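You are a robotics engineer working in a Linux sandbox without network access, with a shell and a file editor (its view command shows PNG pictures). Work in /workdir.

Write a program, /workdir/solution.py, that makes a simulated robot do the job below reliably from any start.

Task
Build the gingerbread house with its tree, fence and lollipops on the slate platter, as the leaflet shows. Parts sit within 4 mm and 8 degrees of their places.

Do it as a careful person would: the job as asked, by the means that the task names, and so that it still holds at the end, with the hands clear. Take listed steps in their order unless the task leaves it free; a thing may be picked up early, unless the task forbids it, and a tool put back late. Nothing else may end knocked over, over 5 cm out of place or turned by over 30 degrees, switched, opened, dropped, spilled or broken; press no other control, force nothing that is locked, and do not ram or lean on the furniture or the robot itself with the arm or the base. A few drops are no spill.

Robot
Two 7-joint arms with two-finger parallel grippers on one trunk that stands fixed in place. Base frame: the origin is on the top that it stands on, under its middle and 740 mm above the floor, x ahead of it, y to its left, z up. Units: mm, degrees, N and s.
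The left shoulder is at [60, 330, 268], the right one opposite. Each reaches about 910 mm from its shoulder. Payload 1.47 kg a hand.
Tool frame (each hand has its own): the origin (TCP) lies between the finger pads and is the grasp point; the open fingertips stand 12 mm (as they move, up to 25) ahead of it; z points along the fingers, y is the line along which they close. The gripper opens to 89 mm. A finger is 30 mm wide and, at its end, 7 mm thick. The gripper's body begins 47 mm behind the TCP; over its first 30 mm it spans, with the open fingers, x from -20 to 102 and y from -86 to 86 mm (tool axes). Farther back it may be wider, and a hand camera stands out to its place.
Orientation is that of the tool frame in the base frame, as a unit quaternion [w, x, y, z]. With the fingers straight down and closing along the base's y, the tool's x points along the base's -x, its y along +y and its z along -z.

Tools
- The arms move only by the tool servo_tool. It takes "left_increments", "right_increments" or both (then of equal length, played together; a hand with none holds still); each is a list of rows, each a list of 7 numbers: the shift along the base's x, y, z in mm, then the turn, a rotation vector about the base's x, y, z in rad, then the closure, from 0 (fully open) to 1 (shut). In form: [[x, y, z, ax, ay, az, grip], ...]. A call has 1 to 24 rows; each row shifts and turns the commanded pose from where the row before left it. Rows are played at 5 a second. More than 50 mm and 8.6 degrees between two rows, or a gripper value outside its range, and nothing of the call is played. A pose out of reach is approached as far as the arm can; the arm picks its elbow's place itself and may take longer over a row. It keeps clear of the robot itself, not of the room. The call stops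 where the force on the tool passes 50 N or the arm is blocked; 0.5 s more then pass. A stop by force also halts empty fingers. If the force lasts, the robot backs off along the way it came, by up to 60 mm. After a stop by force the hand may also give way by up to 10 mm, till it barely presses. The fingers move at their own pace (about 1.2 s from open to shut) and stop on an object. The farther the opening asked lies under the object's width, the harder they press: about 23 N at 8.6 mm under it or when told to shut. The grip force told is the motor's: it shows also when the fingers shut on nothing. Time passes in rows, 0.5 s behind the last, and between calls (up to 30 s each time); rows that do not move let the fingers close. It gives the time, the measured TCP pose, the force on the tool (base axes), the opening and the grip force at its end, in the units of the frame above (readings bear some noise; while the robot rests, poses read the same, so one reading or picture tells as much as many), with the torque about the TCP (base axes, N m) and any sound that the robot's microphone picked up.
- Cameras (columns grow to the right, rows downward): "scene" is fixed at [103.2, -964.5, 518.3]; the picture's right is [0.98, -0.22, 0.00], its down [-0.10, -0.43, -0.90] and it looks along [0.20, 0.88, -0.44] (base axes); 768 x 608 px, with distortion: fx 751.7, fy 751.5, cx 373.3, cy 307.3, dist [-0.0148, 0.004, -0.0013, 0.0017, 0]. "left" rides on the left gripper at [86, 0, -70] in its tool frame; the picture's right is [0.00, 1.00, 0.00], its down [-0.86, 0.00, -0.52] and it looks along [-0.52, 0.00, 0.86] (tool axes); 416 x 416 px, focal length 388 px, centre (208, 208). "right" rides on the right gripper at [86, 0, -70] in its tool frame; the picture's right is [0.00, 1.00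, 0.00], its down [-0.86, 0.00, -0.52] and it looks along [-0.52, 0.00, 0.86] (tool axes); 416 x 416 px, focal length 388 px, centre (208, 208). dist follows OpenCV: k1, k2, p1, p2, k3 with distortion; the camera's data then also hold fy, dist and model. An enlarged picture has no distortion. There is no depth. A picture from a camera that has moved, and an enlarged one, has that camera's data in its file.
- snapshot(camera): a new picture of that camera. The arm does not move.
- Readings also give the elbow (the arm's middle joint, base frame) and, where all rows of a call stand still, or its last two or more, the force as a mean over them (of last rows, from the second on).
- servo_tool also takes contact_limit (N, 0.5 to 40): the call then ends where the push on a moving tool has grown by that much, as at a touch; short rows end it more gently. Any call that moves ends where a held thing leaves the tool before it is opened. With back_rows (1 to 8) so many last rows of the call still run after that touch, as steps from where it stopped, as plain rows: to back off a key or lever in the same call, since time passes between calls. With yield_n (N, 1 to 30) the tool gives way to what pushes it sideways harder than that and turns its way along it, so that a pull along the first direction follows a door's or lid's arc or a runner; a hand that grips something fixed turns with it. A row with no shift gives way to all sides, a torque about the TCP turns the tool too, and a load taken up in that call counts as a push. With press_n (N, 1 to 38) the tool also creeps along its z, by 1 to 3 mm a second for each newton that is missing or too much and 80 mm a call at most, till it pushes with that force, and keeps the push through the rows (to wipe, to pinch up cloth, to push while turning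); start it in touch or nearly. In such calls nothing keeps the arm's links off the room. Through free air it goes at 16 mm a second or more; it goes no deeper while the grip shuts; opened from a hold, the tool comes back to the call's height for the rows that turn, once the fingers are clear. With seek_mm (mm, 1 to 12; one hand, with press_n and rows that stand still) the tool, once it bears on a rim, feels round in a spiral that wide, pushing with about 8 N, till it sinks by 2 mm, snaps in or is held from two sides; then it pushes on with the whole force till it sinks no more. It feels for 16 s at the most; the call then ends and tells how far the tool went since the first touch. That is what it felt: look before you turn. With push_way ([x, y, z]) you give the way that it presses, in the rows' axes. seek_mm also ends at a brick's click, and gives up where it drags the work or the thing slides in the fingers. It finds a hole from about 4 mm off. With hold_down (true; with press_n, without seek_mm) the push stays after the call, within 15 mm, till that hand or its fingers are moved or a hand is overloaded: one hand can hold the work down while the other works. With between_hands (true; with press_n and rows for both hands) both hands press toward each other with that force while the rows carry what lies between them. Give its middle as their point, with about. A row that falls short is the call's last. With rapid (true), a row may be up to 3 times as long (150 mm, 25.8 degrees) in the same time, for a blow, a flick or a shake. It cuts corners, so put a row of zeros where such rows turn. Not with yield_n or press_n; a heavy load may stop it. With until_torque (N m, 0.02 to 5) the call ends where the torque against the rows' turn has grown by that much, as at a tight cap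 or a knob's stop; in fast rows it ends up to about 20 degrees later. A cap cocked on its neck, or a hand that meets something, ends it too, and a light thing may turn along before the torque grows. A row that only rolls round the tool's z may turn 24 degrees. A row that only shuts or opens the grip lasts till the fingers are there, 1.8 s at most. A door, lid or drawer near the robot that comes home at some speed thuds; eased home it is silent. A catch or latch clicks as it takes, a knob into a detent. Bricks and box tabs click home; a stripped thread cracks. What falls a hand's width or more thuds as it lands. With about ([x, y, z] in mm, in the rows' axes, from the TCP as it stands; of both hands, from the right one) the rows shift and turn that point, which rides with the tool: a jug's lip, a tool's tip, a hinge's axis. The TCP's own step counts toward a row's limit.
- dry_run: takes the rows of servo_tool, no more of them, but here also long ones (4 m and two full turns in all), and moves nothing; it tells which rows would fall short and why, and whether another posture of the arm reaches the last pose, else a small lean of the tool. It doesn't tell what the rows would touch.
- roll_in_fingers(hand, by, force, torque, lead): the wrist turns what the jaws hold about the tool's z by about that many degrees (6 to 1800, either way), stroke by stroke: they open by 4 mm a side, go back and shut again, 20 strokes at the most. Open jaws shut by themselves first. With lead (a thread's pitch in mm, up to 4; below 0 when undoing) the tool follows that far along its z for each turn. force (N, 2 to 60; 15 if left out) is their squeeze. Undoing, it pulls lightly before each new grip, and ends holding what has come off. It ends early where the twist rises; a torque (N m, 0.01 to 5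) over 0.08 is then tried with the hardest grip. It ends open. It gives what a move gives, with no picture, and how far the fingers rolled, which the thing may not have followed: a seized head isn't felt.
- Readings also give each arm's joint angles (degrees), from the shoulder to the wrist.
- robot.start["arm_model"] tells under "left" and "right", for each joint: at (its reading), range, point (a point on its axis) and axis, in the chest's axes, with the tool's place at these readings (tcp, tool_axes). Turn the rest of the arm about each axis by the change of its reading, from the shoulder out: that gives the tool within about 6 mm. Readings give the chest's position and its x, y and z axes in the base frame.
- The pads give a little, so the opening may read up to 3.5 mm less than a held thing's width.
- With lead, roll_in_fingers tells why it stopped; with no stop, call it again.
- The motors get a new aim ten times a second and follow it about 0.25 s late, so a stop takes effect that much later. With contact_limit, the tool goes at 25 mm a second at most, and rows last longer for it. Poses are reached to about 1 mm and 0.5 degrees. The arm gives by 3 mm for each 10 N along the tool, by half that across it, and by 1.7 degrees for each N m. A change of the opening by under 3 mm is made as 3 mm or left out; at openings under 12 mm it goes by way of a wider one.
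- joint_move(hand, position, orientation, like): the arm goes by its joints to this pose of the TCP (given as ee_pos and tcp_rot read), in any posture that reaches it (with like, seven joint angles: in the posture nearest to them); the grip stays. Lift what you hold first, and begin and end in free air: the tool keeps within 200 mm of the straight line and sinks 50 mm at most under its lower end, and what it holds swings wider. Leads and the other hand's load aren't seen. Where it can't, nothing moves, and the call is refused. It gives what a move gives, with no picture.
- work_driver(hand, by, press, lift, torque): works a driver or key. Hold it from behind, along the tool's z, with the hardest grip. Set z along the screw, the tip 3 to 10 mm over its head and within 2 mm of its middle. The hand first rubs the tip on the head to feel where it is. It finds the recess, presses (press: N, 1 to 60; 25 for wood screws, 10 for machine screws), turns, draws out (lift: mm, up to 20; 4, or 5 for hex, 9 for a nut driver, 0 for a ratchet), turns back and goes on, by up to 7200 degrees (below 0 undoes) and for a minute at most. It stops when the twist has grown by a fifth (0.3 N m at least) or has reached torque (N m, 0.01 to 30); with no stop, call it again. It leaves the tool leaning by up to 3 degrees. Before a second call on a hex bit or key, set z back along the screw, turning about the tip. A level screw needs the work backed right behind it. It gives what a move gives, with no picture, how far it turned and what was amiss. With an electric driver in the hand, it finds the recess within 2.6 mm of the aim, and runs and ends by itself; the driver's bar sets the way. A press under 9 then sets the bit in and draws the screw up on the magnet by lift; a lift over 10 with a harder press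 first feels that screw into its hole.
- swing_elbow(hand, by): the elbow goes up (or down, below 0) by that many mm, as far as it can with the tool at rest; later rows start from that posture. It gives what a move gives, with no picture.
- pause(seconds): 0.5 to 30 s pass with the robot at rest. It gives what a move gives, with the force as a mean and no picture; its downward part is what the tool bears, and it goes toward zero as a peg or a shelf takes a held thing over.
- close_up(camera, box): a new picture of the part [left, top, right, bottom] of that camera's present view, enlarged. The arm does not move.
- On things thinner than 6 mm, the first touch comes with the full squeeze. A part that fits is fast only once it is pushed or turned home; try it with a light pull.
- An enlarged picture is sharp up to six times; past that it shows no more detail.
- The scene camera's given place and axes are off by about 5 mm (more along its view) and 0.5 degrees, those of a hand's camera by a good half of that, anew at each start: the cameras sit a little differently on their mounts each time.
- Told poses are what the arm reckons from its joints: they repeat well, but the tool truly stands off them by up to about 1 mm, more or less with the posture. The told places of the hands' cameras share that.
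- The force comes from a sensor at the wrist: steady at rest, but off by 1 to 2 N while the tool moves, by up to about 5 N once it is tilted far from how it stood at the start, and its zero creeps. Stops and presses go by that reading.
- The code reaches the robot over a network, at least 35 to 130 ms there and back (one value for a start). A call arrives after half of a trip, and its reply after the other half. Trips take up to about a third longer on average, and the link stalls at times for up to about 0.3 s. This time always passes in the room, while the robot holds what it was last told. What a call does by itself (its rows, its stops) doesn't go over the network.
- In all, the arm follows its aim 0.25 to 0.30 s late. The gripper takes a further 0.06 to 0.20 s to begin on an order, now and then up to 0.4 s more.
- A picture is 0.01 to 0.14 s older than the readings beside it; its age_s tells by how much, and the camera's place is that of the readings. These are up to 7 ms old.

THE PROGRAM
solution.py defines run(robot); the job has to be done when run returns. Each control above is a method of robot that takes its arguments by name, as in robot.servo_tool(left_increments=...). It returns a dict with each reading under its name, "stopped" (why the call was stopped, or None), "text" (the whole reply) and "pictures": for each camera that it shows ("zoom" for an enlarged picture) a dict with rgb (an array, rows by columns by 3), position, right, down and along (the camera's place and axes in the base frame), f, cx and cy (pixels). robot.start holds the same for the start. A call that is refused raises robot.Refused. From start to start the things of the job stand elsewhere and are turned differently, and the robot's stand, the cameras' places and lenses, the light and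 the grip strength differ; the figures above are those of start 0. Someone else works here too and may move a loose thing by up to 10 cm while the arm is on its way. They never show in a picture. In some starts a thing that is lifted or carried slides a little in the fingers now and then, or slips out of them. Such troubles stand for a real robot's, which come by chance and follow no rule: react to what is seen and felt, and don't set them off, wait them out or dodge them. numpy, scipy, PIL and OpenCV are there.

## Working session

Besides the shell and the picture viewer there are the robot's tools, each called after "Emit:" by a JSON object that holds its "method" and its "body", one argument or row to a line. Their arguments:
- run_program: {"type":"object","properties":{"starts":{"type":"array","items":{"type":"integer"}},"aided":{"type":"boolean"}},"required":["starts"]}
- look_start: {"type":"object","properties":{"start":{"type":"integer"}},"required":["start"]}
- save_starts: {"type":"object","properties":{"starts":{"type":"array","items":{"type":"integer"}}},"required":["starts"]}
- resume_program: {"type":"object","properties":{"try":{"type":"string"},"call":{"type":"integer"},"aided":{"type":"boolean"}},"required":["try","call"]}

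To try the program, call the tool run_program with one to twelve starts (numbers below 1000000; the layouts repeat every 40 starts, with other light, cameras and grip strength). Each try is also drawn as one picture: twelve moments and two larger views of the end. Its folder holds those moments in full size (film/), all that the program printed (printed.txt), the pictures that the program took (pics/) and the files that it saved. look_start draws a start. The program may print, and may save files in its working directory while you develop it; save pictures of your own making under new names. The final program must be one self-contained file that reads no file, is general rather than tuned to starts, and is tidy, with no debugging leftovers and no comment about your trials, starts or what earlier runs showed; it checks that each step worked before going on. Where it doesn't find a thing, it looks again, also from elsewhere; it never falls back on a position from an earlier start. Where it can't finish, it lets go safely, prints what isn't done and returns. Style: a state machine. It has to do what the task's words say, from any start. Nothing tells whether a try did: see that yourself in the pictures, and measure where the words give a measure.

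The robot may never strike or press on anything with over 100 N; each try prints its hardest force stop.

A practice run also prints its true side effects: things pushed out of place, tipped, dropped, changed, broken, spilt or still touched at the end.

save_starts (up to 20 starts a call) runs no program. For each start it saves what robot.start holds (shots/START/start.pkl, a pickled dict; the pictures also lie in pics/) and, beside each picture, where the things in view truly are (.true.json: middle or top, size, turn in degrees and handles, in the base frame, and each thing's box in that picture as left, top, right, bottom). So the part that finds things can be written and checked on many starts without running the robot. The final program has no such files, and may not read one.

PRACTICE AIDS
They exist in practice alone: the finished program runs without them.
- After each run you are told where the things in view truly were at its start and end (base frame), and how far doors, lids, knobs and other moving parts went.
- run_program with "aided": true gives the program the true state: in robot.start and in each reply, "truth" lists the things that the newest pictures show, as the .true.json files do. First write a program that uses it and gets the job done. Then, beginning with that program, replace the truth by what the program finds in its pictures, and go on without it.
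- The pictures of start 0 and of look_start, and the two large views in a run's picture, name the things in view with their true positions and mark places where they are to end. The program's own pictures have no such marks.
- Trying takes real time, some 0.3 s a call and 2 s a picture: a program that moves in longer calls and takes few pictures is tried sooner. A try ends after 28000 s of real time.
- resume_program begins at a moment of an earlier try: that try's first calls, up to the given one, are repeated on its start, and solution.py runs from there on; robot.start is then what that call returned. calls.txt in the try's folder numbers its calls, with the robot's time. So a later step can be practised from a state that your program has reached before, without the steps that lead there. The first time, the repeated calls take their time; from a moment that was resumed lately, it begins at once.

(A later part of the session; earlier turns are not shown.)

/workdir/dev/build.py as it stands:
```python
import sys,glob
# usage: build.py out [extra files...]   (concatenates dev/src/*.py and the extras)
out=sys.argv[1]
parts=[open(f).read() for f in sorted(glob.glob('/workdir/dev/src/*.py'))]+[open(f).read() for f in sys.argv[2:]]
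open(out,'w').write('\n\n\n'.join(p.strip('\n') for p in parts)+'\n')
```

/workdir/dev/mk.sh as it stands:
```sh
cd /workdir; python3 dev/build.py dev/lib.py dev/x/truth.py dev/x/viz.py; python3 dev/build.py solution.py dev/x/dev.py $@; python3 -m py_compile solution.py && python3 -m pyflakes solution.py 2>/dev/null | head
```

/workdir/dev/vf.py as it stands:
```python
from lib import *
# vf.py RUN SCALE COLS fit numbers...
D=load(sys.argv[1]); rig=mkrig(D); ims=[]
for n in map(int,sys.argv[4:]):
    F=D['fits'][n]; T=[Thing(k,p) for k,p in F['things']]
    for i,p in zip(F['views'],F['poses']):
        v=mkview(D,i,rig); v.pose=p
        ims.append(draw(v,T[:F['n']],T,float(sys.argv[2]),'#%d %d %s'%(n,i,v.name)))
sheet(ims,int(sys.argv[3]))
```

```bash
cd /workdir/dev; cat x/truth.py x/viz.py; cat feas3.py; cat ../runs/019_start4/notes.txt | cut -c1-220 | head -150
```

```text
KINDS={'slate platter':'platter','gingerbread side wall':'wall','gingerbread door gable':'door gable','gingerbread back gable':'back gable','gingerbread roof panel':'roof','striped candy stick':'candy stick','forked tree biscuit':'forked tree','pointed tree biscuit':'pointed tree','fence biscuit':'fence','orange lollipop':'lollipop','gingerbread leaflet':'leaflet','wall biscuit holder':'wall rack','garden biscuit holder':'garden rack'}
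def true_thing(t):
    k=KINDS.get(t['name'])
    if k is None: return None
    c=np.array(t['centre'],float); yaw=t['yaw']
    if k in('platter','wall rack','garden rack'): pose=shift(c[0],c[1],0)@turn(Z,yaw+90)
    elif k=='leaflet': pose=shift(c[0],c[1],0)@turn(Z,yaw+90)@shift(-96)@turn(Y,36)
    elif k=='roof': pose=shift(c[0],c[1],3)@turn(Z,yaw+90)@turn(X,90)
    elif k=='candy stick': pose=z_along(heading(yaw+90),c)
    elif k=='lollipop':
        h=heading(yaw-90); s=np.clip((9.5-c[2])/16.5,-.99,.99) if c[2]>7 else np.sin(np.radians(10))
        pose=z_along(h*np.sqrt(1-s*s)+s*Z,[*(c+16.5*h)[:2],9.5])
    else: pose=shift(c[0],c[1],round(t['foot_top_z'][0]))@turn(Z,yaw)
    th=Thing(k,pose); th.truth=t
    return th
def true_things(truths):
    T={}
    for tr in truths:
        for t in tr or []: T[(t['name'],tuple(t['centre']))]=t
    out=[x for x in map(true_thing,T.values()) if x is not None]
    return out
def fixtures():
    return [Thing('trunk',np.eye(4)),Thing('arm foot',shift(60,330,0)),Thing('arm foot',shift(60,-330,0))]
def way_of(kind,goal):
    return -goal[:3,1] if kind=='roof' else -Z
def restore(D,i):
    l=D['log'][i]
    class R: start=D['start']
    rig=Rig(R)
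    things=[]
    for k,p,pl in l.get('things',[]):
        t=Thing('wall rack' if k=='rack' else k,p); t.place=pl; things.append(t)
    for s,a in rig.arms.items():
        a.tool,a.joints,a.opening=l['tools'][s],l['joints'][s],l['openings'][s]
        if 'held' in l and l['held'][s][0] is not None: a.held,a.grip=things[l['held'][s][0]],l['held'][s][1]
    return rig,things,l
import pickle,time,glob,sys
np.set_printoptions(precision=2,suppress=True,linewidth=170)
def load(run): return pickle.load(open(f'/workdir/runs/{run}/log.pkl','rb'))
def mkview(D,i,rig):
    l=D['log'][i]
    for s,a in rig.arms.items(): a.tool,a.joints,a.opening,a.held=l['tools'][s],l['joints'][s],l['openings'][s],None
    arm=rig.arms[l['side']]
    v=View(l['picture'],arm,rig.arms.values()); v.name=l['name']; v.i=i
    return v
def mkrig(D):
    class R: start=D['start']
    return Rig(R)
def draw(view,show,things,scale=2,label=''):
    im=cv2.resize(np.clip(view.rgb,0,255).astype(np.uint8)[:,:,::-1],None,fx=scale,fy=scale,interpolation=cv2.INTER_CUBIC)
    for t in show:
        for c in t.model.edges:
            p,n=open_outline(view,t,c,things)
            if not len(p): continue
            o,s,px=edge_offsets(view,c,p,n,1.5)
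            for q,oo,ss in zip(view.project(p),o,s):
                col=(0,255,0) if ss>0.2 and abs(oo)<0.5+0.6*px else (0,200,255) if ss>0.2 else (255,0,255)
                cv2.circle(im,tuple(np.round(((q+0.5)*scale-0.5)*16).astype(int)),16,col,-1,cv2.LINE_AA,4)
    cv2.putText(im,label,(3,14),0,0.5,(255,255,0),1)
    return im
def sheet(ims,c,f='/workdir/dev/m1.png'):
    ims=list(ims)
    while len(ims)%c: ims.append(np.zeros_like(ims[0]))
    cv2.imwrite(f,np.vstack([np.hstack(ims[i:i+c]) for i in range(0,len(ims),c)]))
def err(a,b):
    d=inverse(a)@b
    return np.concatenate([d[:3,3],np.degrees(Rotation.from_matrix(d[:3,:3]).as_rotvec())])
from feas import *
for n,name in [(4,'right lollipop'),(12,'right lollipop'),(13,'right lollipop'),(15,'forked tree'),(16,'right lollipop'),(18,'candy stick'),(18,'right lollipop'),(19,'right lollipop'),(21,'left lollipop'),(22,'candy stick'),(25,'right lollipop'),(28,'right lollipop'),(29,'right lollipop')]:
  rig,things=layout(n); P=[t for t in things if t.kind=='platter'][0]
  for st in STEPS:
    c=[t for t in things if t.kind==st.kind and t.step is None]; G=P.pose@st.pose
    if st.name==name or st.kind=='lollipop': break
    if c: c[0].pose=G; c[0].step=st
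  st=[s for s in STEPS if s.name==name][0]; G=P.pose@st.pose
  for th in c:
    gs=loose_grasps(th); sl=np.array([hand_slack(th.pose@g.tool,g.opening,things) for g in gs])
    ok={s:sum(plan_pick(rig,a,th.pose,g,things) is not None for g in gs) for s,a in rig.arms.items()}
    pl={s:sum(plan_place(rig,a,g,Landing(st.kind,G@l,st.height),[t for t in things if t is not th]) is not None for g in grasps(th)[:6] for l in likenesses(st.kind)[::2]) for s,a in rig.arms.items()}
    print(n,name,'P',P.pose[:2,3].round(),'at',th.pose[:3,3].round(),th.pose[:3,2].round(1),'free',(sl.min(1)>=0).sum(),'/',len(gs),'best',sl[sl.min(1).argmax()].round(1),'picks',ok,'places',pl,'spots',len(spots(things,P)))
  35   73    fit#0 [6, 7, 8, 9] P m0.83/5159 [ 0.1 -0.2]
  50  131 survey  cpu 67
  50  131 == right wall left cost 0.4
  55  170    fit#1 [14] wall m0.74/208 [-0.5 -0.2  0. ] [-0.1 -0.5  0.8]
  58  175 pick open 5.7 squeeze 7.4 cpu 0
  61  180 carry open 5.7 squeeze 7.1 cpu 0
  66  186    fit#2 [15, 16] P m0.87/608 [0.2 0.8] | wall m0.85/345 [-0.7  1.   0.2] [-0.1 -0.   0. ]
  71  191    fit#3 [17, 18] P m0.82/557 [0.1 0.2] | wall m0.82/342 [-0.3  0.1  0.1] [-0.  0.  0.]
  71  191 align open 5.7 squeeze 7.1 cpu 1
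  76  198    fit#4 [19, 20] P m0.83/525 [-0.   0.1] | wall m0.82/308 [-0.  -0.3 -0.6] [ 0.  -0.   0.4]
  76  198 insert open 5.7 squeeze 6.7 misfit 0.4 0.5 cpu 0
  82  204    fit#5 [21, 22] P m0.83/675 [0.2 0.2] | wall m0.93/388 [ 0.1  0.2 -0. ] [-1.3  0.2  0.4]
  83  207 check  misfit 0.4 0.8 cpu 0
  83  207 == left wall left cost 1.8
  87  212    fit#6 [23] wall m0.68/228 [-0.1 -0.4  0. ] [-0.1 -0.3  0.9]
  90  219 pick open 5.7 squeeze 5.4 cpu 0
  94  225 carry open 5.7 squeeze 5.0 cpu 0
  99  231    fit#7 [24, 25] P m0.73/375 [-0.1 -0.4] | wall m0.81/310 [-0.8  0.  -0.3] [-0.   0.2 -0.1]
 104  236    fit#8 [26, 27] P m0.71/351 [-0.1 -0.2] | wall m0.79/330 [ 0.1 -0.  -0. ] [0.  0.  0.1]
 104  236 align open 5.7 squeeze 5.5 cpu 1
 109  243    fit#9 [28, 29] P m0.74/343 [-0.1  0. ] | wall m0.80/293 [0.  0.1 0.3] [-0. -0. -0.]
 109  243 insert open 5.7 squeeze 5.2 misfit 0.5 0.7 cpu 0
 115  249    fit#10 [30, 31] P m0.76/410 [-0.1  0.2] | wall m0.84/361 [ 0.1 -0.   0.3] [-1.  -0.1  0.1]
 116  252 check  misfit 0.4 0.5 cpu 0
 116  252 == back gable left cost 0.2
 120  257    fit#11 [32] back ga m0.83/211 [ 0.8  0.  -0. ] [-0.3 -1.4  0.8]
 123  263 pick open 5.7 squeeze 5.2 cpu 0
 126  268 carry open 5.9 squeeze 5.3 cpu 0
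 133  280    fit#12 [33, 34] P m0.68/390 [-0.2 -1.4] | back ga m0.83/277 [-0.2 -0.8  0.2] [1.  0.3 0.5]
 138  284    fit#13 [35, 36] P m0.63/405 [-0.1 -0.2] | back ga m0.81/248 [-0.   0.1 -0. ] [-0.1 -0.1 -0.1]
 138  284 align open 5.7 squeeze 5.4 cpu 3
 145  301    fit#14 [37, 38] P m0.60/284 [0.2 0. ] | back ga m0.81/171 [ 0.2 -0.2  0.2] [ 0.6 -0.3 -0.2]
 145  301 insert open 5.7 squeeze 5.2 misfit 1.3 0.5 cpu 0
 151  307    fit#15 [39, 40] P m0.60/412 [-0.2  0. ] | back ga m0.88/249 [-0.4  0.   0.4] [0.  0.8 0.2]
 154  312 REFUSED joint_move it found no way there; nothing moved
 157  317 check  misfit 1.1 0.4 cpu 1
 157  317 == door gable left cost 0.3
 161  322    fit#16 [41] door ga m0.92/238 [ 0.6 -0.4 -0. ] [-0.4 -1.4  0.6]
 164  328 pick open 5.9 squeeze 5.4 cpu 0
 167  332 carry open 5.9 squeeze 5.1 cpu 0
 172  339    fit#17 [42, 43] P m0.68/426 [-0.1  0.7] | door ga m0.86/297 [-0.2 -0.4 -0.8] [ 0.7 -0.2 -0.2]
 177  344    fit#18 [44, 45] P m0.73/404 [-0.   0.1] | door ga m0.89/278 [0.2 0.1 0. ] [ 0.1 -0.  -0.1]
 177  344 align open 5.7 squeeze 5.7 cpu 2
 184  360    fit#19 [46, 47] P m0.76/290 [0.3 0. ] | door ga m0.70/215 [-0.1 -0.2  0.1] [ 0.8 -0.2  0.3]
 184  360 insert open 5.7 squeeze 4.6 misfit 0.6 0.8 cpu 0
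 190  366    fit#20 [48, 49] P m0.68/361 [0.2 0. ] | door ga m0.79/304 [-0.8  0.6 -0.2] [0.3 1.1 0. ]
 191  369 check  misfit 0.8 0.8 cpu 0
 191  369 == left roof right cost 2.0
 197  381    fit#21 [50] roof m0.92/170 [ 0.6 -0.4  0.1] [ 0.6 -0.3 -0.3]
 200  387 pick open 15.9 squeeze 4.3 cpu 0
 203  395 carry open 15.9 squeeze 4.3 cpu 0
 208  400    fit#22 [51, 52] P m0.69/585 [ 0.2 -0.9] | roof m0.75/128 [-1.3 -0.4  1.8] [-0.4 -0.9  0.3]
 213  405    fit#23 [53, 54] P m0.69/589 [-0.1 -0.2] | roof m0.75/122 [ 0.1 -0.   0.6] [-0.  -0.1  0.1]
 213  405 align open 15.9 squeeze 4.7 cpu 1
 218  412    fit#24 [55, 56] P m0.72/578 [0.1 0.1] | roof m0.61/116 [-0.6 -0.4  0. ] [ 0.5 -1.1 -0. ]
 218  412 insert open 15.9 squeeze 4.5 misfit 2.7 1.2 cpu 0
 224  419    fit#25 [57, 58] P m0.70/725 [ 0.1 -0.3] | roof m0.78/220 [-1.9  1.3  1.9] [ 0.8  0.5 -0.6]
 226  423 check  misfit 2.3 0.3 cpu 1
 226  423 == right roof right cost 3.6
 231  433    fit#26 [59] roof m0.95/161 [-0.3  0.5  0.1] [ 0.2 -0.1 -0.1]
 234  439 pick open 15.9 squeeze 5.1 cpu 0
 238  442 REFUSED joint_move it found no way there; nothing moved
 239  442 REFUSED joint_move it found no way there; nothing moved
 240  442 REFUSED joint_move it found no way there; nothing moved
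 243  446 REFUSED joint_move it found no way there; nothing moved
 243  446 carry open 15.9 squeeze 4.8 cpu 0
 243  446 PRINT right roof: no free way for the right arm
 245  448 REFUSED joint_move it found no way there; nothing moved
 246  448 REFUSED joint_move it found no way there; nothing moved
 249  451 REFUSED joint_move it found no way there; nothing moved
 250  451 REFUSED joint_move it found no way there; nothing moved
 250  451 carry open 15.9 squeeze 4.9 cpu 0
 250  451 PRINT right roof: no free way for the right arm
 252  452 REFUSED joint_move it found no way there; nothing moved
 253  452 REFUSED joint_move it found no way there; nothing moved
 254  452 REFUSED joint_move it found no way there; nothing moved
 255  452 REFUSED joint_move it found no way there; nothing moved
 255  452 carry open 15.9 squeeze 5.3 cpu 0
 255  452 PRINT right roof: no free way for the right arm
 257  454 REFUSED joint_move it found no way there; nothing moved
 258  454 REFUSED joint_move it found no way there; nothing moved
 259  454 REFUSED joint_move it found no way there; nothing moved
 260  454 REFUSED joint_move it found no way there; nothing moved
 260  454 carry open 15.9 squeeze 4.8 cpu 0
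 260  454 PRINT right roof: no free way for the right arm
 262  455 REFUSED joint_move it found no way there; nothing moved
 263  455 REFUSED joint_move it found no way there; nothing moved
 264  455 REFUSED joint_move it found no way there; nothing moved
 266  460 carry open 15.9 squeeze 4.7 cpu 0
 271  467    fit#27 [60, 61] P m0.71/415 [0.2 1.9] | roof m0.70/182 [-0.   0.   1.8] [ 0.1 -1.6  0.4]
 276  472    fit#28 [62, 63] P m0.61/332 [0.2 0.3] | roof m0.84/163 [ 0.6 -0.1 -0.9] [-0.5  1.2 -1.3]
 281  476    fit#29 [64, 65] P m0.61/319 [ 0.  -0.3] | roof m0.86/172 [-0.  -1.4  0.2] [-0.   0.1  1. ]
 286  480    fit#30 [66, 67] P m0.62/325 [ 0.1 -0.1] | roof m0.85/173 [-0.2 -1.5 -0.2] [ 0.  -0.1  0.3]
 291  485    fit#31 [68, 69] P m0.61/334 [0.  0.4] | roof m0.83/157 [ 0.4 -0.2 -0.3] [-0.   0.  -1.4]
 291  485 align open 15.9 squeeze 5.3 cpu 2
 296  491    fit#32 [70, 71] P m0.58/338 [ 0.  -0.1] | roof m0.70/220 [ 0.7 -0.4  0.2] [-0.6  3.9 -2. ]
 296  491 insert open 15.9 squeeze 5.3 misfit 4.7 4.4 cpu 0
 296  491 PRINT right roof: the part did not go home
 300  498 carry open 15.9 squeeze 5.0 cpu 0
 305  506    fit#33 [72, 73] P m0.71/456 [-0.1  0.7] | roof m0.69/200 [-1.5  2.1  0.2] [-0.2  0.1  3.9]
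 310  510    fit#34 [74, 75] P m0.75/358 [ 0.  -0.7] | roof m0.78/181 [ 0.3 -0.6  0.1] [ 0.1 -0.   0.1]
 310  510 align open 15.9 squeeze 5.6 cpu 1
 315  517    fit#35 [76, 77] P m0.72/363 [-0.1 -0.3] | roof m0.83/140 [-0.1 -0.1 -0.6] [-0.4  0.3  0.2]
 315  517 insert open 15.9 squeeze 5.1 misfit 1.1 0.3 cpu 0
 321  524    fit#36 [78, 79] P m0.80/436 [-0.1  0.3] | roof m0.90/188 [-0.2 -1.  -0.8] [ 0.   0.2 -0.3]
 322  528 check  misfit 1.0 0.5 cpu 0
 322  528 == candy stick left cost 0.0
 327  535    fit#37 [80] candy s m0.76/258 [ 0.5 -0.2 -0.1] [-0.7  0.1 -0. ]
 330  541 pick open 11.9 squeeze 4.6 cpu 0
 333  546 carry open 11.9 squeeze 4.3 cpu 0
 338  553    fit#38 [81, 82] P m0.59/256 [-0.1 -0.2] | candy s m0.75/363 [-1.   0.5 -0.2] [-0.5 -0.4  0.5]
 343  557    fit#39 [83, 84] P m0.63/269 [-0.1 -0.1] | candy s m0.75/357 [0.2 0.1 0.2] [-0.1 -0.  -0. ]
 343  557 align open 11.9 squeeze 4.2 cpu 1
 348  564    fit#40 [85, 86] P m0.65/278 [-0.   0.3] | candy s m0.77/325 [-0.2  0.1 -0.2] [-0.1 -0.   0.1]
 348  564 insert open 11.9 squeeze 4.3 misfit 0.5 0.3 cpu 0
 354  571    fit#41 [87, 88] P m0.70/329 [ 0.1 -0. ] | candy s m0.81/496 [-0.   0.5  0.5] [0.  0.1 0. ]
 355  574 check  misfit 0.6 0.4 cpu 0
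 355  574 == forked tree right cost 1.0
 360  583    fit#42 [89] forked  m0.48/160 [ 0.  -0.3 -0. ] [-0.   0.5 -1.8]
 363  589 pick open 5.7 squeeze 27.3 cpu 0
 365  592 carry open 5.1 squeeze 27.1 cpu 0
 371  602    fit#43 [90, 91] P m0.62/545 [ 0.1 -0.1] | forked  m0.85/132 [-0.2 -1.1  0.3] [1.  0.9 0.3]
 376  607    fit#44 [92, 93] P m0.63/487 [ 0.  -0.2] | forked  m0.86/132 [-0.  -0.2  0.4] [0.1 0.4 0.1]
 376  607 align open 5.1 squeeze 26.7 cpu 2
 381  614    fit#45 [94, 95] P m0.62/428 [-0.  0.] | forked  m0.77/122 [-0.4  0.2 -0.5] [-0.4 -0.1 -1.1]
 381  614 insert open 5.1 squeeze 27.0 misfit 0.4 1.3 cpu 0
 387  620    fit#46 [96, 97] P m0.68/650 [-0.1  0.2] | forked  m0.82/242 [-1.1  0.1 -0.2] [-0.1 -0.4  0.1]
 390  626 check  misfit 0.5 1.4 cpu 0
 390  626 == pointed tree right cost 1.4
 394  635    fit#47 [98] pointed m0.75/162 [-0.2  0.   0. ] [ 0.1 -0.3  0.7]
 397  641 pick open 5.9 squeeze 4.9 cpu 0
 400  646 carry open 5.9 squeeze 5.2 cpu 0
 405  654    fit#48 [99, 100] P m0.67/475 [-0.3 -0. ] | pointed m0.94/188 [-0.7 -1.1 -0.6] [ 1.  -0.1  0.7]
 410  658    fit#49 [101, 102] P m0.67/425 [ 0.1 -0.1] | pointed m0.92/191 [ 0.  -0.1 -0.1] [ 0.1 -0.1 -0.1]
 410  658 align open 5.9 squeeze 5.4 cpu 1
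 417  674    fit#50 [103, 104] P m0.63/374 [ 0.1 -0.4] | pointed m0.78/128 [-0.1  0.   0.5] [-0.1  0.   0. ]
 417  674 insert open 5.9 squeeze 5.3 misfit 0.4 0.4 cpu 0
 423  681    fit#51 [105, 106] P m0.69/440 [-0.2  0.1] | pointed m0.83/106 [ 0.9 -0.1 -2.6] [ 0.9  0.5 -1.6]
 424  685 check  misfit 2.4 1.6 cpu 0
 424  685 == fence right cost 0.2
 428  690    fit#52 [107] fence m0.86/162 [ 0.1 -0.4 -0. ] [ 0.1  0.3 -0.3]
 431  696 pick open 5.9 squeeze 5.0 cpu 0
 434  700 carry open 5.9 squeeze 5.7 cpu 0
 439  708    fit#53 [108, 109] P m0.73/380 [ 0.4 -0.2] | fence m0.85/146 [-0.1 -0.4  0.3] [ 0.6  0.1 -0.1]
 444  712    fit#54 [110, 111] P m0.67/307 [ 0.1 -0.1] | fence m0.95/133 [ 0.2 -0.3 -0.2] [ 0.6 -0.2  0.3]
 444  712 align open 5.9 squeeze 5.0 cpu 2
 449  719    fit#55 [112, 113] P m0.74/262 [ 0.3 -0.1] | fence m0.77/101 [0.1 0.1 0.1] [-0.1 -0.2  0. ]
 449  719 insert open 5.9 squeeze 6.1 misfit 0.6 0.6 cpu 0
 455  725    fit#56 [114, 115] P m0.71/428 [-0.3  0.2] | fence m0.90/192 [-0.8  0.1 -0.1] [-0.1 -0.   0.4]
 456  729 check  misfit 0.3 1.0 cpu 0
```

View /workdir/start0/pics/000_scene.png

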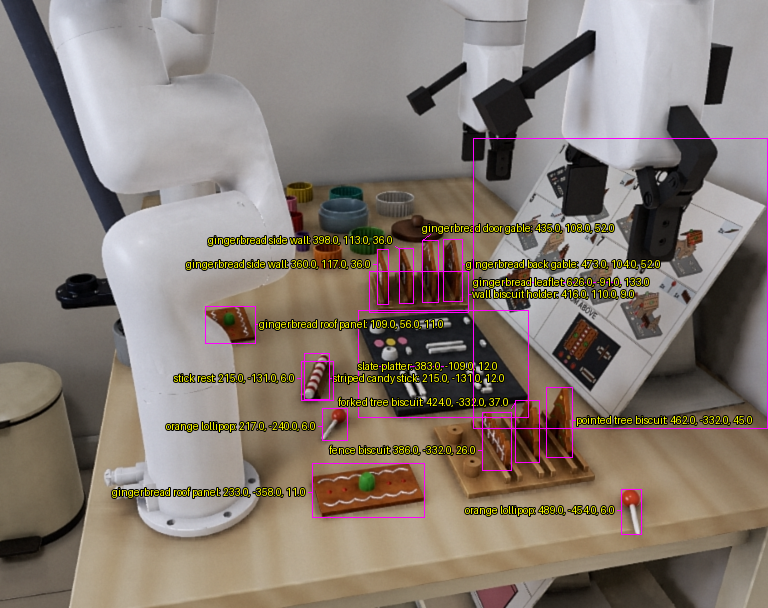

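```bash
cd /workdir/runs; for s in 4 0 10; do echo "--- $s"; awk '/== left lollipop/{f=1} f' 019_start$s/notes.txt | cut -c1-150 | head -48; done
```

```text
--- 4
 456  729 == left lollipop right cost 1.6
 460  735    fit#57 [116] lollipo m0.66/82 [0.7 0.5 0. ] [ 0.  -0.  -1.1]
 463  741 pick open 18.4 squeeze 3.1 cpu 0
 467  749 carry open 18.4 squeeze 2.5 cpu 0
 472  756    fit#58 [117, 118] P m0.67/308 [-0.3 -1.1] | lollipo m0.53/104 [-0.3 -1.1 -0.9] [ 1. -4.  0.]
 477  760    fit#59 [119, 120] P m0.64/316 [-0.1 -0.2] | lollipo m0.63/100 [-1.1  0.2 -1.6] [-0.1 -6.   0.1]
 482  765    fit#60 [121, 122] P m0.59/446 [-0.1 -0.1] | lollipo m0.59/110 [-0.1 -0.3 -0.2] [ 0.5 -0.9  1.5]
 487  769    fit#61 [123, 124] P m0.65/445 [0.2 0.1] | lollipo m0.54/109 [-0.  -0.8  0.3] [1.1 0.2 1.8]
 492  773    fit#62 [125, 126] P m0.59/355 [ 0. -0.] | lollipo m0.55/110 [-0.1 -0.3 -0.1] [ 0.5 -0.8  1.2]
 492  773 align open 18.4 squeeze 2.8 cpu 2
 497  781    fit#63 [127, 128] P m0.60/349 [ 0.1 -0.2] | lollipo m0.67/67 [-0.   0.2 -0.4] [-0.2 -1.5  0.1]
 497  781 insert open 18.4 squeeze 2.6 misfit 3.3 1.4 cpu 0
 497  781 PRINT left lollipop: the part did not go home
 501  789 carry open 18.4 squeeze 2.9 cpu 0
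 506  795    fit#64 [129, 130] P m0.66/308 [0.  0.1] | lollipo m0.54/103 [ 1.3 -0.   1.4] [-0.2  7.3 -0.2]
 511  800    fit#65 [131, 132] P m0.65/319 [-0.3 -0. ] | lollipo m0.67/90 [-0.4 -0.2 -0.3] [ 0.2 -0.4 -0.1]
 511  800 align open 18.4 squeeze 3.1 cpu 1
 516  808    fit#66 [133, 134] P m0.66/296 [ 0.2 -0. ] | lollipo m0.73/64 [-0.3  0.1 -0.1] [-0.  -2.6  0.1]
 516  808 insert open 18.4 squeeze 2.8 misfit 3.6 2.8 cpu 0
 516  808 PRINT left lollipop: the part did not go home
 520  814 carry open 18.4 squeeze 2.6 cpu 0
 525  820    fit#67 [135, 136] P m0.66/309 [-0.  0.] | lollipo m0.60/104 [ 1.  -0.1  0.4] [ 0.   3.6 -0.1]
 530  824    fit#68 [137, 138] P m0.65/322 [-0.1 -0.1] | lollipo m0.60/94 [-0.   0.2  0.4] [-0.2  0.5  0.1]
 530  824 align open 18.4 squeeze 2.5 cpu 1
 535  832    fit#69 [139, 140] P m0.64/300 [0.  0.2] | lollipo m0.72/64 [-0.7 -0.  -0.3] [ 0.1 -2.5  0. ]
 535  832 insert open 18.4 squeeze 2.2 misfit 3.3 2.0 cpu 0
 535  832 PRINT left lollipop: the part did not go home
 539  840 carry open 18.4 squeeze 3.5 cpu 0
 544  846    fit#70 [141, 142] P m0.68/308 [ 0.1 -0. ] | lollipo m0.59/106 [ 0.8 -0.3  0.3] [0.3 2.1 0.1]
 549  851    fit#71 [143, 144] P m0.65/317 [-0.1 -0.2] | lollipo m0.64/102 [-0.8  0.2 -1.8] [-0.1 -5.3 -0.1]
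 554  855    fit#72 [145, 146] P m0.58/349 [-0.   0.2] | lollipo m0.60/89 [0.1 0.2 0.3] [-0.2 -0.3 -0.1]
 554  855 align open 18.4 squeeze 2.4 cpu 1
 559  863    fit#73 [147, 148] P m0.59/333 [ 0.1 -0.1] | lollipo m0.74/65 [-1.2  0.  -0.6] [ 0.  -3.4  0.1]
 559  863 insert open 18.4 squeeze 2.6 misfit 3.9 3.5 cpu 0
 559  863 PRINT left lollipop: the part did not go home
 563  871 carry open 18.4 squeeze 2.9 cpu 0
 568  876    fit#74 [149, 150] P m0.66/308 [ 0. -0.] | lollipo m0.49/118 [ 0.8  0.1 -0.2] [-0.  -0.3  0.2]
 568  876    fit#75 [149, 150] P m0.65/308 [0. 0.] | lollipo m0.48/121 [ 5.7 -0.   0.8] [-0.   7.2  0.5]
 568  876    fit#76 [149, 150] P m0.65/307 [0. 0.] | lollipo m0.58/103 [-3.5  0.   1. ] [ 0.  -2.7  0.2]
 573  882    fit#77 [151, 152] P m0.65/315 [-0.1 -0.1] | lollipo m0.63/87 [-0.6  0.  -0.2] [-0.  -1.1  0.1]
 573  882 align open 18.4 squeeze 2.8 cpu 1
 578  889    fit#78 [153, 154] P m0.65/299 [0.1 0. ] | lollipo m0.67/61 [-0.8 -0.  -0.6] [ 0.1 -3.9  0.1]
 578  889 insert open 18.4 squeeze 2.8 misfit 3.5 3.9 cpu 0
 578  889 PRINT left lollipop: the part did not go home
 582  896 carry open 18.4 squeeze 2.2 cpu 0
 587  902    fit#79 [155, 156] P m0.67/308 [-0.2 -0.1] | lollipo m0.58/106 [0.6 0.2 0.5] [-0.2  3.7  0.2]
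 592  907    fit#80 [157, 158] P m0.65/318 [ 0.2 -0. ] | lollipo m0.61/92 [-0.1 -0.6  0.1] [ 0.5 -0.  -0.2]
 592  907 align open 18.4 squeeze 2.5 cpu 1
--- 0
 407  654 == left lollipop right cost 1.8
 411  660    fit#51 [104] lollipo m0.73/92 [ 0.1 -0.7 -0. ] [ 0.  -0.   0.2]
 414  665 pick open 18.4 squeeze 2.2 cpu 0
 418  673 carry open 18.4 squeeze 1.9 cpu 0
 423  679    fit#52 [105, 106] P m0.79/389 [ 0.2 -0.4] | lollipo m0.51/133 [-0.9 -1.5 -1.2] [ 1.3 -2.4  0.3]
 428  683    fit#53 [107, 108] P m0.80/396 [-0.1  0.1] | lollipo m0.50/128 [ 0.2 -0.1  0.4] [-0.1 -0.6  0.4]
 428  683    fit#54 [107, 108] P m0.80/396 [-0. -0.] | lollipo m0.51/113 [ 4.3 -0.2  2.1] [-0.1  3.2  0.3]
 433  687    fit#55 [109, 110] P m0.84/386 [-0.1  0. ] | lollipo m0.48/125 [0.8 0.2 0.4] [-0.1  0.2 -0.2]
 433  687    fit#56 [109, 110] P m0.84/386 [-0.1  0. ] | lollipo m0.53/113 [4.9 0.2 2.5] [ 0.4  3.5 -0.5]
 438  692    fit#57 [111, 112] P m0.85/381 [-0.2  0.3] | lollipo m0.50/124 [ 1.4 -0.2 -1. ] [0.2 4.8 0.1]
 438  692    fit#58 [111, 112] P m0.85/382 [-0.2  0.1] | lollipo m0.42/104 [ 4.4 -0.3  1.8] [ 0.5  2.7 -0.1]
 438  692    fit#59 [111, 112] P m0.85/381 [-0.2  0.3] | lollipo m0.54/130 [-5.  -0.3 -1.2] [ 0.  -4.2  0.3]
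 443  696    fit#60 [113, 114] P m0.85/387 [ 0.1 -0.3] | lollipo m0.48/124 [0.2 0.2 0.4] [-0.2  0.3 -0. ]
 443  696    fit#61 [113, 114] P m0.85/388 [ 0.1 -0.3] | lollipo m0.51/109 [4.8 0.1 2.2] [ 0.3  4.5 -0.4]
 444  697 align open 18.4 squeeze 2.1 cpu 3
 444  697 PRINT left lollipop: the part does not line up with its place
 448  702 carry open 18.4 squeeze 2.0 cpu 0
 453  708    fit#62 [115, 116] P m0.81/424 [-0.1  0.2] | lollipo m0.39/123 [ 1.5 -0.3 -2.6] [-0.2  4.4  0.5]
 453  708    fit#63 [115, 116] P m0.81/424 [-0.1  0.2] | lollipo m0.43/112 [ 3.8 -0.3  0.9] [-0.   2.1  0.3]
 453  708    fit#64 [115, 116] P m0.81/424 [-0.1  0.3] | lollipo m0.48/127 [-5.  -0.2 -2.1] [-0.1 -3.6  0.5]
 457  723    fit#65 [115, 116, 117] P m0.75/458 [-0.2  0. ] | lollipo m0.47/186 [ 1.4 -0.5 -1.9] [-0.1  6.7  0.9]
 457  723    fit#66 [115, 116, 117] P m0.75/458 [-0.1  0.2] | lollipo m0.38/170 [ 4.4 -0.4  0.8] [0.  4.3 0.3]
 457  723    fit#67 [115, 116, 117] P m0.75/458 [-0.2  0.1] | lollipo m0.45/188 [-5.3 -0.5 -1.8] [-0.1 -3.6  0.8]
 460  736    fit#68 [115, 116, 117, 118] P m0.78/548 [-0.4  0.2] | lollipo m0.51/269 [ 1.9 -0.7 -2.1] [0.4 8.3 0.4]
 465  741    fit#69 [119, 120] P m0.90/415 [ 0.2 -0.2] | lollipo m0.66/148 [ 1.6  0.6 -0.9] [-0.9  7.2  0.5]
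 470  744    fit#70 [121, 122] P m0.88/420 [ 0.1 -0. ] | lollipo m0.63/157 [ 0.1 -0.  -0.2] [-0.   1.5  0.1]
 475  748    fit#71 [123, 124] P m0.89/421 [0.1 0. ] | lollipo m0.65/155 [-0.1  0.  -0. ] [-0.1 -0.4  0. ]
 475  748 align open 18.4 squeeze 2.0 cpu 24
 480  756    fit#72 [125, 126] P m0.87/348 [-0.1  0.3] | lollipo m0.49/109 [-0.6 -0.4 -2.3] [ 0.7 -1.1 -0.6]
 480  756    fit#73 [125, 126] P m0.86/348 [-0.1  0.3] | lollipo m0.48/140 [ 0.5 -0.3  0.5] [ 0.9 -2.3 -0.5]
 480  756    fit#74 [125, 126] P m0.87/347 [-0.2  0.4] | lollipo m0.49/118 [-4.7 -0.4 -3.2] [ 0.7 -2.5 -1. ]
 483  760    fit#75 [125, 126, 127] P m0.78/431 [-0.1  0.6] | lollipo m0.54/146 [-0.9 -0.2 -2.1] [ 1.   0.4 -1.4]
 483  760 insert open 18.4 squeeze 2.2 misfit 0.8 1.3 cpu 2
 489  766    fit#76 [128, 129] P m0.72/472 [ 0.8 -0.1] | lollipo m0.50/141 [-3.2 -0.5 -0.6] [ 2.1 -4.7  0.2]
 490  769 check  misfit 3.8 3.9 cpu 0
 490  769 == right lollipop left cost 2.2
 497  780    fit#77 [130] lollipo m0.78/92 [-0.3  0.5 -0.1] [ 0.1 -0.1 -0.4]
 500  785 pick open 18.4 squeeze 3.3 cpu 0
 505  792 carry open 18.4 squeeze 3.0 cpu 0
 510  799    fit#78 [131, 132] P m0.79/352 [-1.4  0.3] | lollipo m0.71/141 [-0.4  0.1 -1.3] [ 0.1 -0.9 -0.3]
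 515  803    fit#79 [133, 134] P m0.81/322 [-0.2 -0. ] | lollipo m0.70/137 [ 0.1 -0.1 -0. ] [ 0.1  0.1 -0.1]
 515  803 align open 18.4 squeeze 2.7 cpu 1
 520  810    fit#80 [135, 136] P m0.85/265 [-0.  -0.1] | lollipo m0.76/104 [-0.6  0.7 -0.7] [-0.6  0.2 -0.1]
 520  810 insert open 18.4 squeeze 3.1 misfit 0.9 0.5 cpu 0
 526  816    fit#81 [137, 138] P m0.82/496 [ 0.4 -0.1] | lollipo m0.67/158 [-0.3  0.4 -0.4] [-2.3  0.2  0. ]
 527  819 check  misfit 1.4 1.9 cpu 0
--- 10
 491  777 == left lollipop left cost 1.7
 497  789    fit#77 [125] lollipo m0.78/86 [ 0.9  0.9 -0.1] [ 0.1 -0.1  0.3]
 500  795 pick open 18.3 squeeze 3.4 cpu 0
 505  803 carry open 18.3 squeeze 3.4 cpu 0
 510  809    fit#78 [126, 127] P m0.86/421 [ 1.  -0.6] | lollipo m0.59/91 [0.3 0.3 1.5] [-0.3  0.6 -0. ]
 515  813    fit#79 [128, 129] P m0.80/391 [-0.2 -0.1] | lollipo m0.47/80 [ 0.4 -0.6 -0.3] [ 0.5  0.2 -0.1]
 515  813    fit#80 [128, 129] P m0.81/390 [-0.3  0. ] | lollipo m0.48/105 [ 4.4 -1.6 -2.1] [ 1.4 -1.9  1.3]
 515  813    fit#81 [128, 129] P m0.80/393 [-0.  -0.1] | lollipo m0.56/78 [-4.7  0.3  0.5] [-0.2 -3.3  0. ]
 520  818    fit#82 [130, 131] P m0.87/260 [ 0.1 -0.1] | lollipo m0.47/75 [-0.   0.2  0.9] [-0.2 -0.1  0. ]
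 520  818    fit#83 [130, 131] P m0.87/260 [ 0.1 -0.1] | lollipo m0.52/85 [3.8 0.4 0.2] [-0.3 -1.   0.1]
 525  822    fit#84 [132, 133] P m0.80/432 [0.  0.1] | lollipo m0.47/85 [ 0. -0. -1.] [ 0.1 -0.2  0.1]
 525  822    fit#85 [132, 133] P m0.80/429 [-0.3  0.1] | lollipo m0.52/99 [ 5.9 -2.7 -1.1] [2.4 2.5 1.2]
 530  827    fit#86 [134, 135] P m0.74/341 [0.2 0.2] | lollipo m0.51/94 [0.5 0.1 1.1] [-0.1  4.1 -0.8]
 531  828 align open 18.3 squeeze 3.1 cpu 3
 531  828 PRINT left lollipop: the part does not line up with its place
 535  834 carry open 18.3 squeeze 3.3 cpu 0
 540  841    fit#87 [136, 137] P m0.81/456 [0.4 0.2] | lollipo m0.37/122 [0.1 0.1 1.6] [0.1 0.9 2.4]
 540  841    fit#88 [136, 137] P m0.81/456 [0.4 0.2] | lollipo m0.42/123 [ 4.5 -0.   2.9] [-0.1  6.4  2.3]
 540  841    fit#89 [136, 137] P m0.79/457 [0.5 0.2] | lollipo m0.63/101 [-4.7  1.8  1.8] [-1.7 -2.3 -0. ]
 545  846    fit#90 [138, 139] P m0.78/435 [-0.2 -0.2] | lollipo m0.42/94 [0.7 0.5 2.1] [-0.5  5.5  0. ]
 545  846    fit#91 [138, 139] P m0.77/433 [-0.4 -0.2] | lollipo m0.34/119 [ 4.9 -1.4  0.5] [1.4 3.  2. ]
 545  846    fit#92 [138, 139] P m0.78/435 [-0.3 -0.2] | lollipo m0.45/91 [-5.3  0.6  1. ] [-0.5 -4.6  0.1]
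 548  854    fit#93 [138, 139, 140] P m0.81/568 [-0.8 -0. ] | lollipo m0.65/164 [-0.5  1.5 -0.7] [-1.3  2.1  0.2]
 553  858    fit#94 [141, 142] P m0.83/455 [-0.1  0.6] | lollipo m0.68/113 [ 0.1  0.1 -0.7] [-0.1  0.4 -0.1]
 553  858 align open 18.3 squeeze 3.4 cpu 6
 558  866    fit#95 [143, 144] P m0.77/416 [-0.2 -0. ] | lollipo m0.59/101 [ 0.2 -0.1 -0.5] [-0.  -2.4 -0.4]
 558  866 insert open 18.3 squeeze 3.4 misfit 0.8 2.2 cpu 0
 564  873    fit#96 [145, 146] P m0.83/482 [0.2 0.5] | lollipo m0.72/156 [-0.  -1.8  0.5] [ 5.3  1.4 -0. ]
 565  875 check  misfit 3.2 7.7 cpu 0
 565  875 == right lollipop right cost 2.7
 571  885    fit#97 [147] lollipo m0.93/83 [-0.2 -0.  -0.1] [-0.2 -0.   0. ]
 574  891 pick open 18.3 squeeze 2.1 cpu 0
 576  892 REFUSED joint_move it found no way there; nothing moved
 577  892 REFUSED joint_move it found no way there; nothing moved
 580  898 carry open 18.3 squeeze 2.0 cpu 0
 586  907    fit#98 [148, 149] P m0.93/287 [-0.5 -0.9] | lollipo m0.67/94 [0.2 0.8 2.2] [-0.6  0.8  0.3]
 591  912    fit#99 [150, 151] P m0.90/284 [ 0.  -0.1] | lollipo m0.75/92 [-0.5  0.1  0.1] [-0.1 -0.1  0.1]
 591  912 align open 18.3 squeeze 2.1 cpu 1
 596  919    fit#100 [152, 153] P m0.92/234 [0.  0.1] | lollipo m0.71/74 [ 1.2  0.  -0.8] [0.  0.4 0. ]
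 596  919 insert open 18.3 squeeze 3.0 misfit 0.9 0.6 cpu 0
 602  926    fit#101 [154, 155] P m0.87/493 [-0.1 -0.1] | lollipo m0.78/146 [-0.9  0.6  0.9] [-1.   1.3  0. ]
 604  931 check  misfit 0.8 1.1 cpu 0
```

View /workdir/dev/leaf.png

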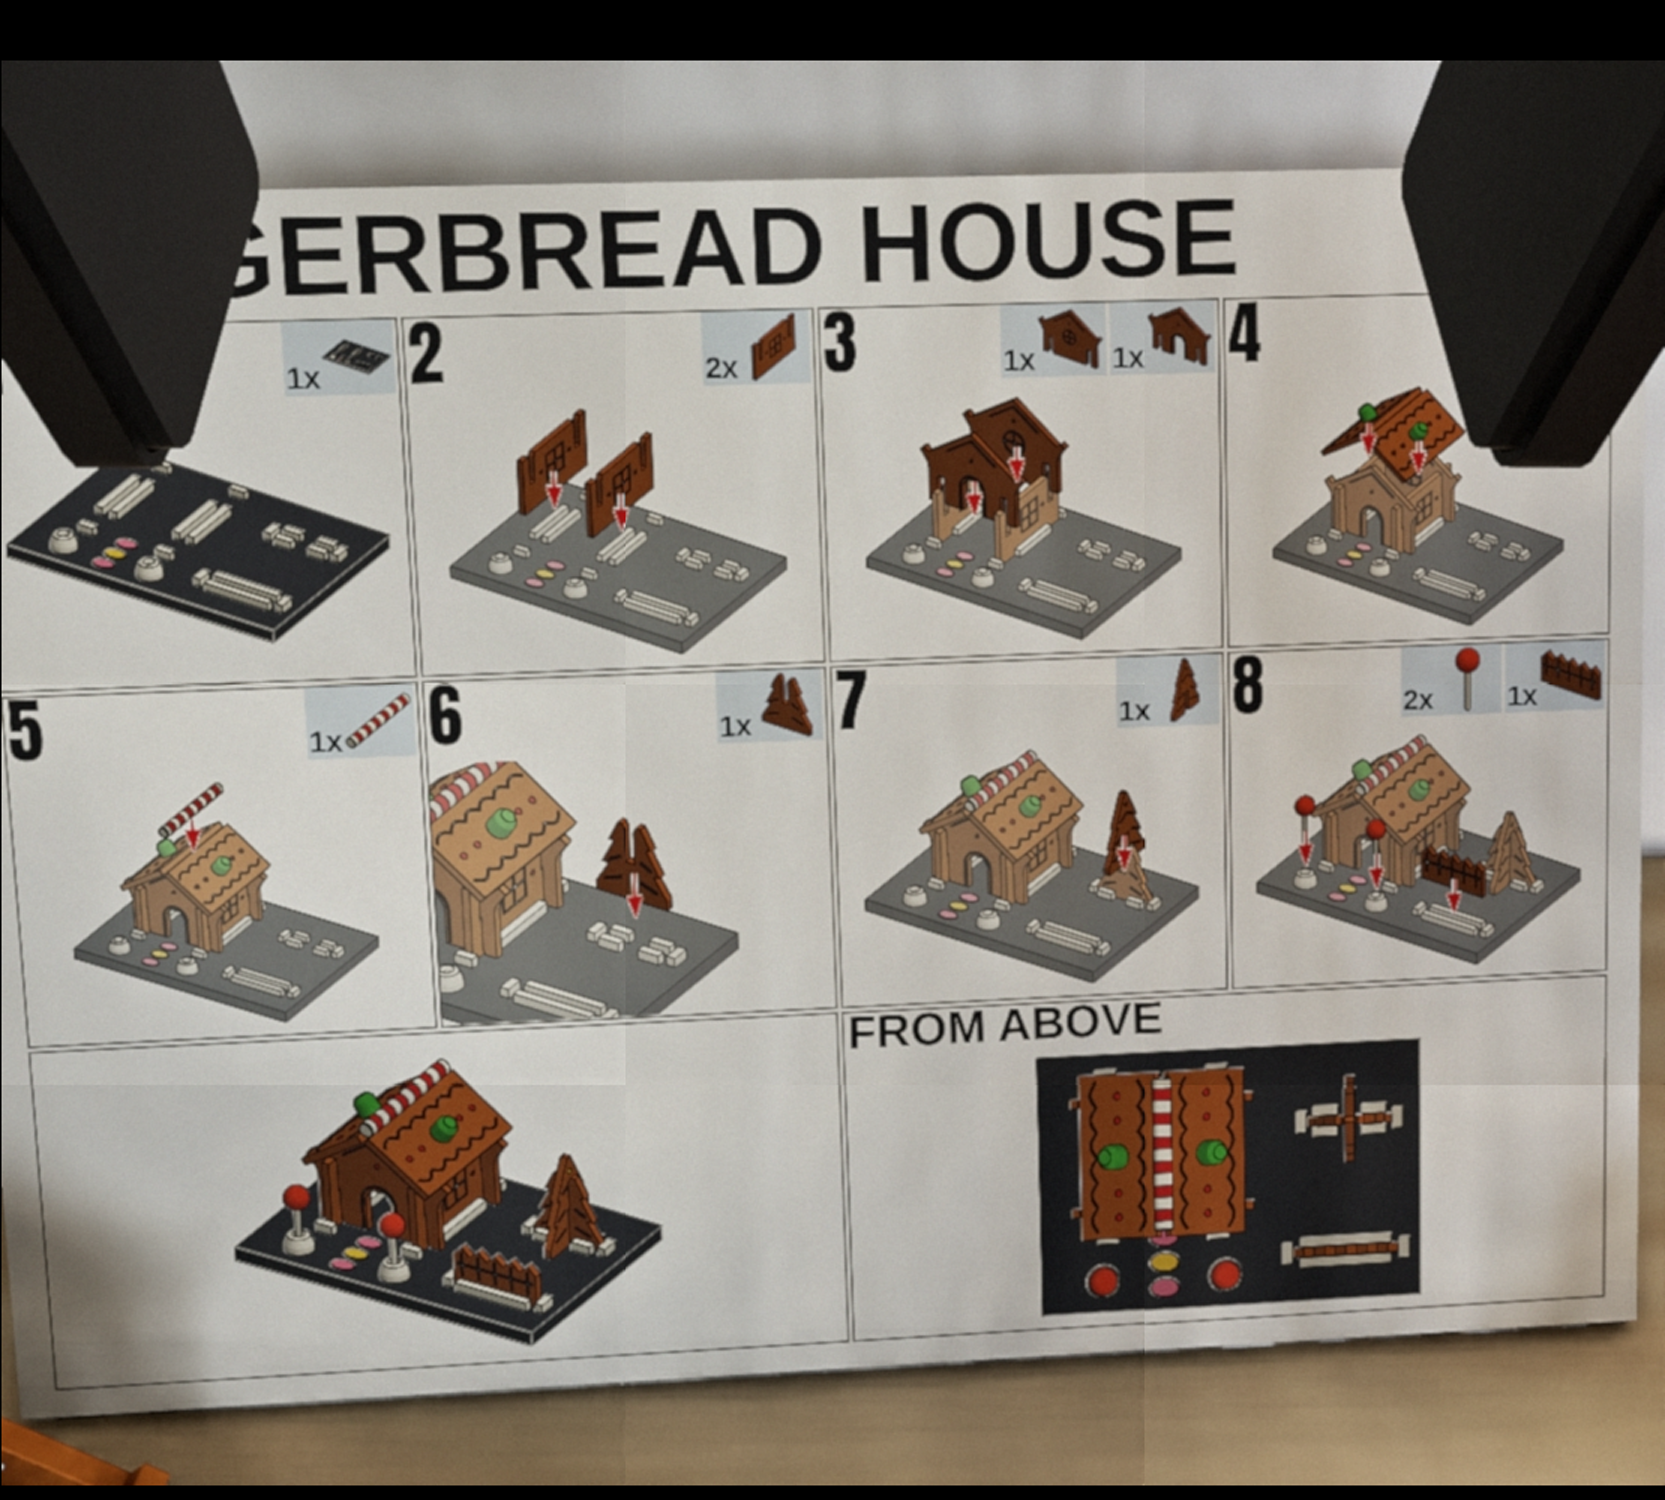

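```bash
cd /workdir/dev; sh mk.sh; python3 vf.py 019_start4 1.25 4 58 62 63 65 && echo ok
```

```text
ok
```

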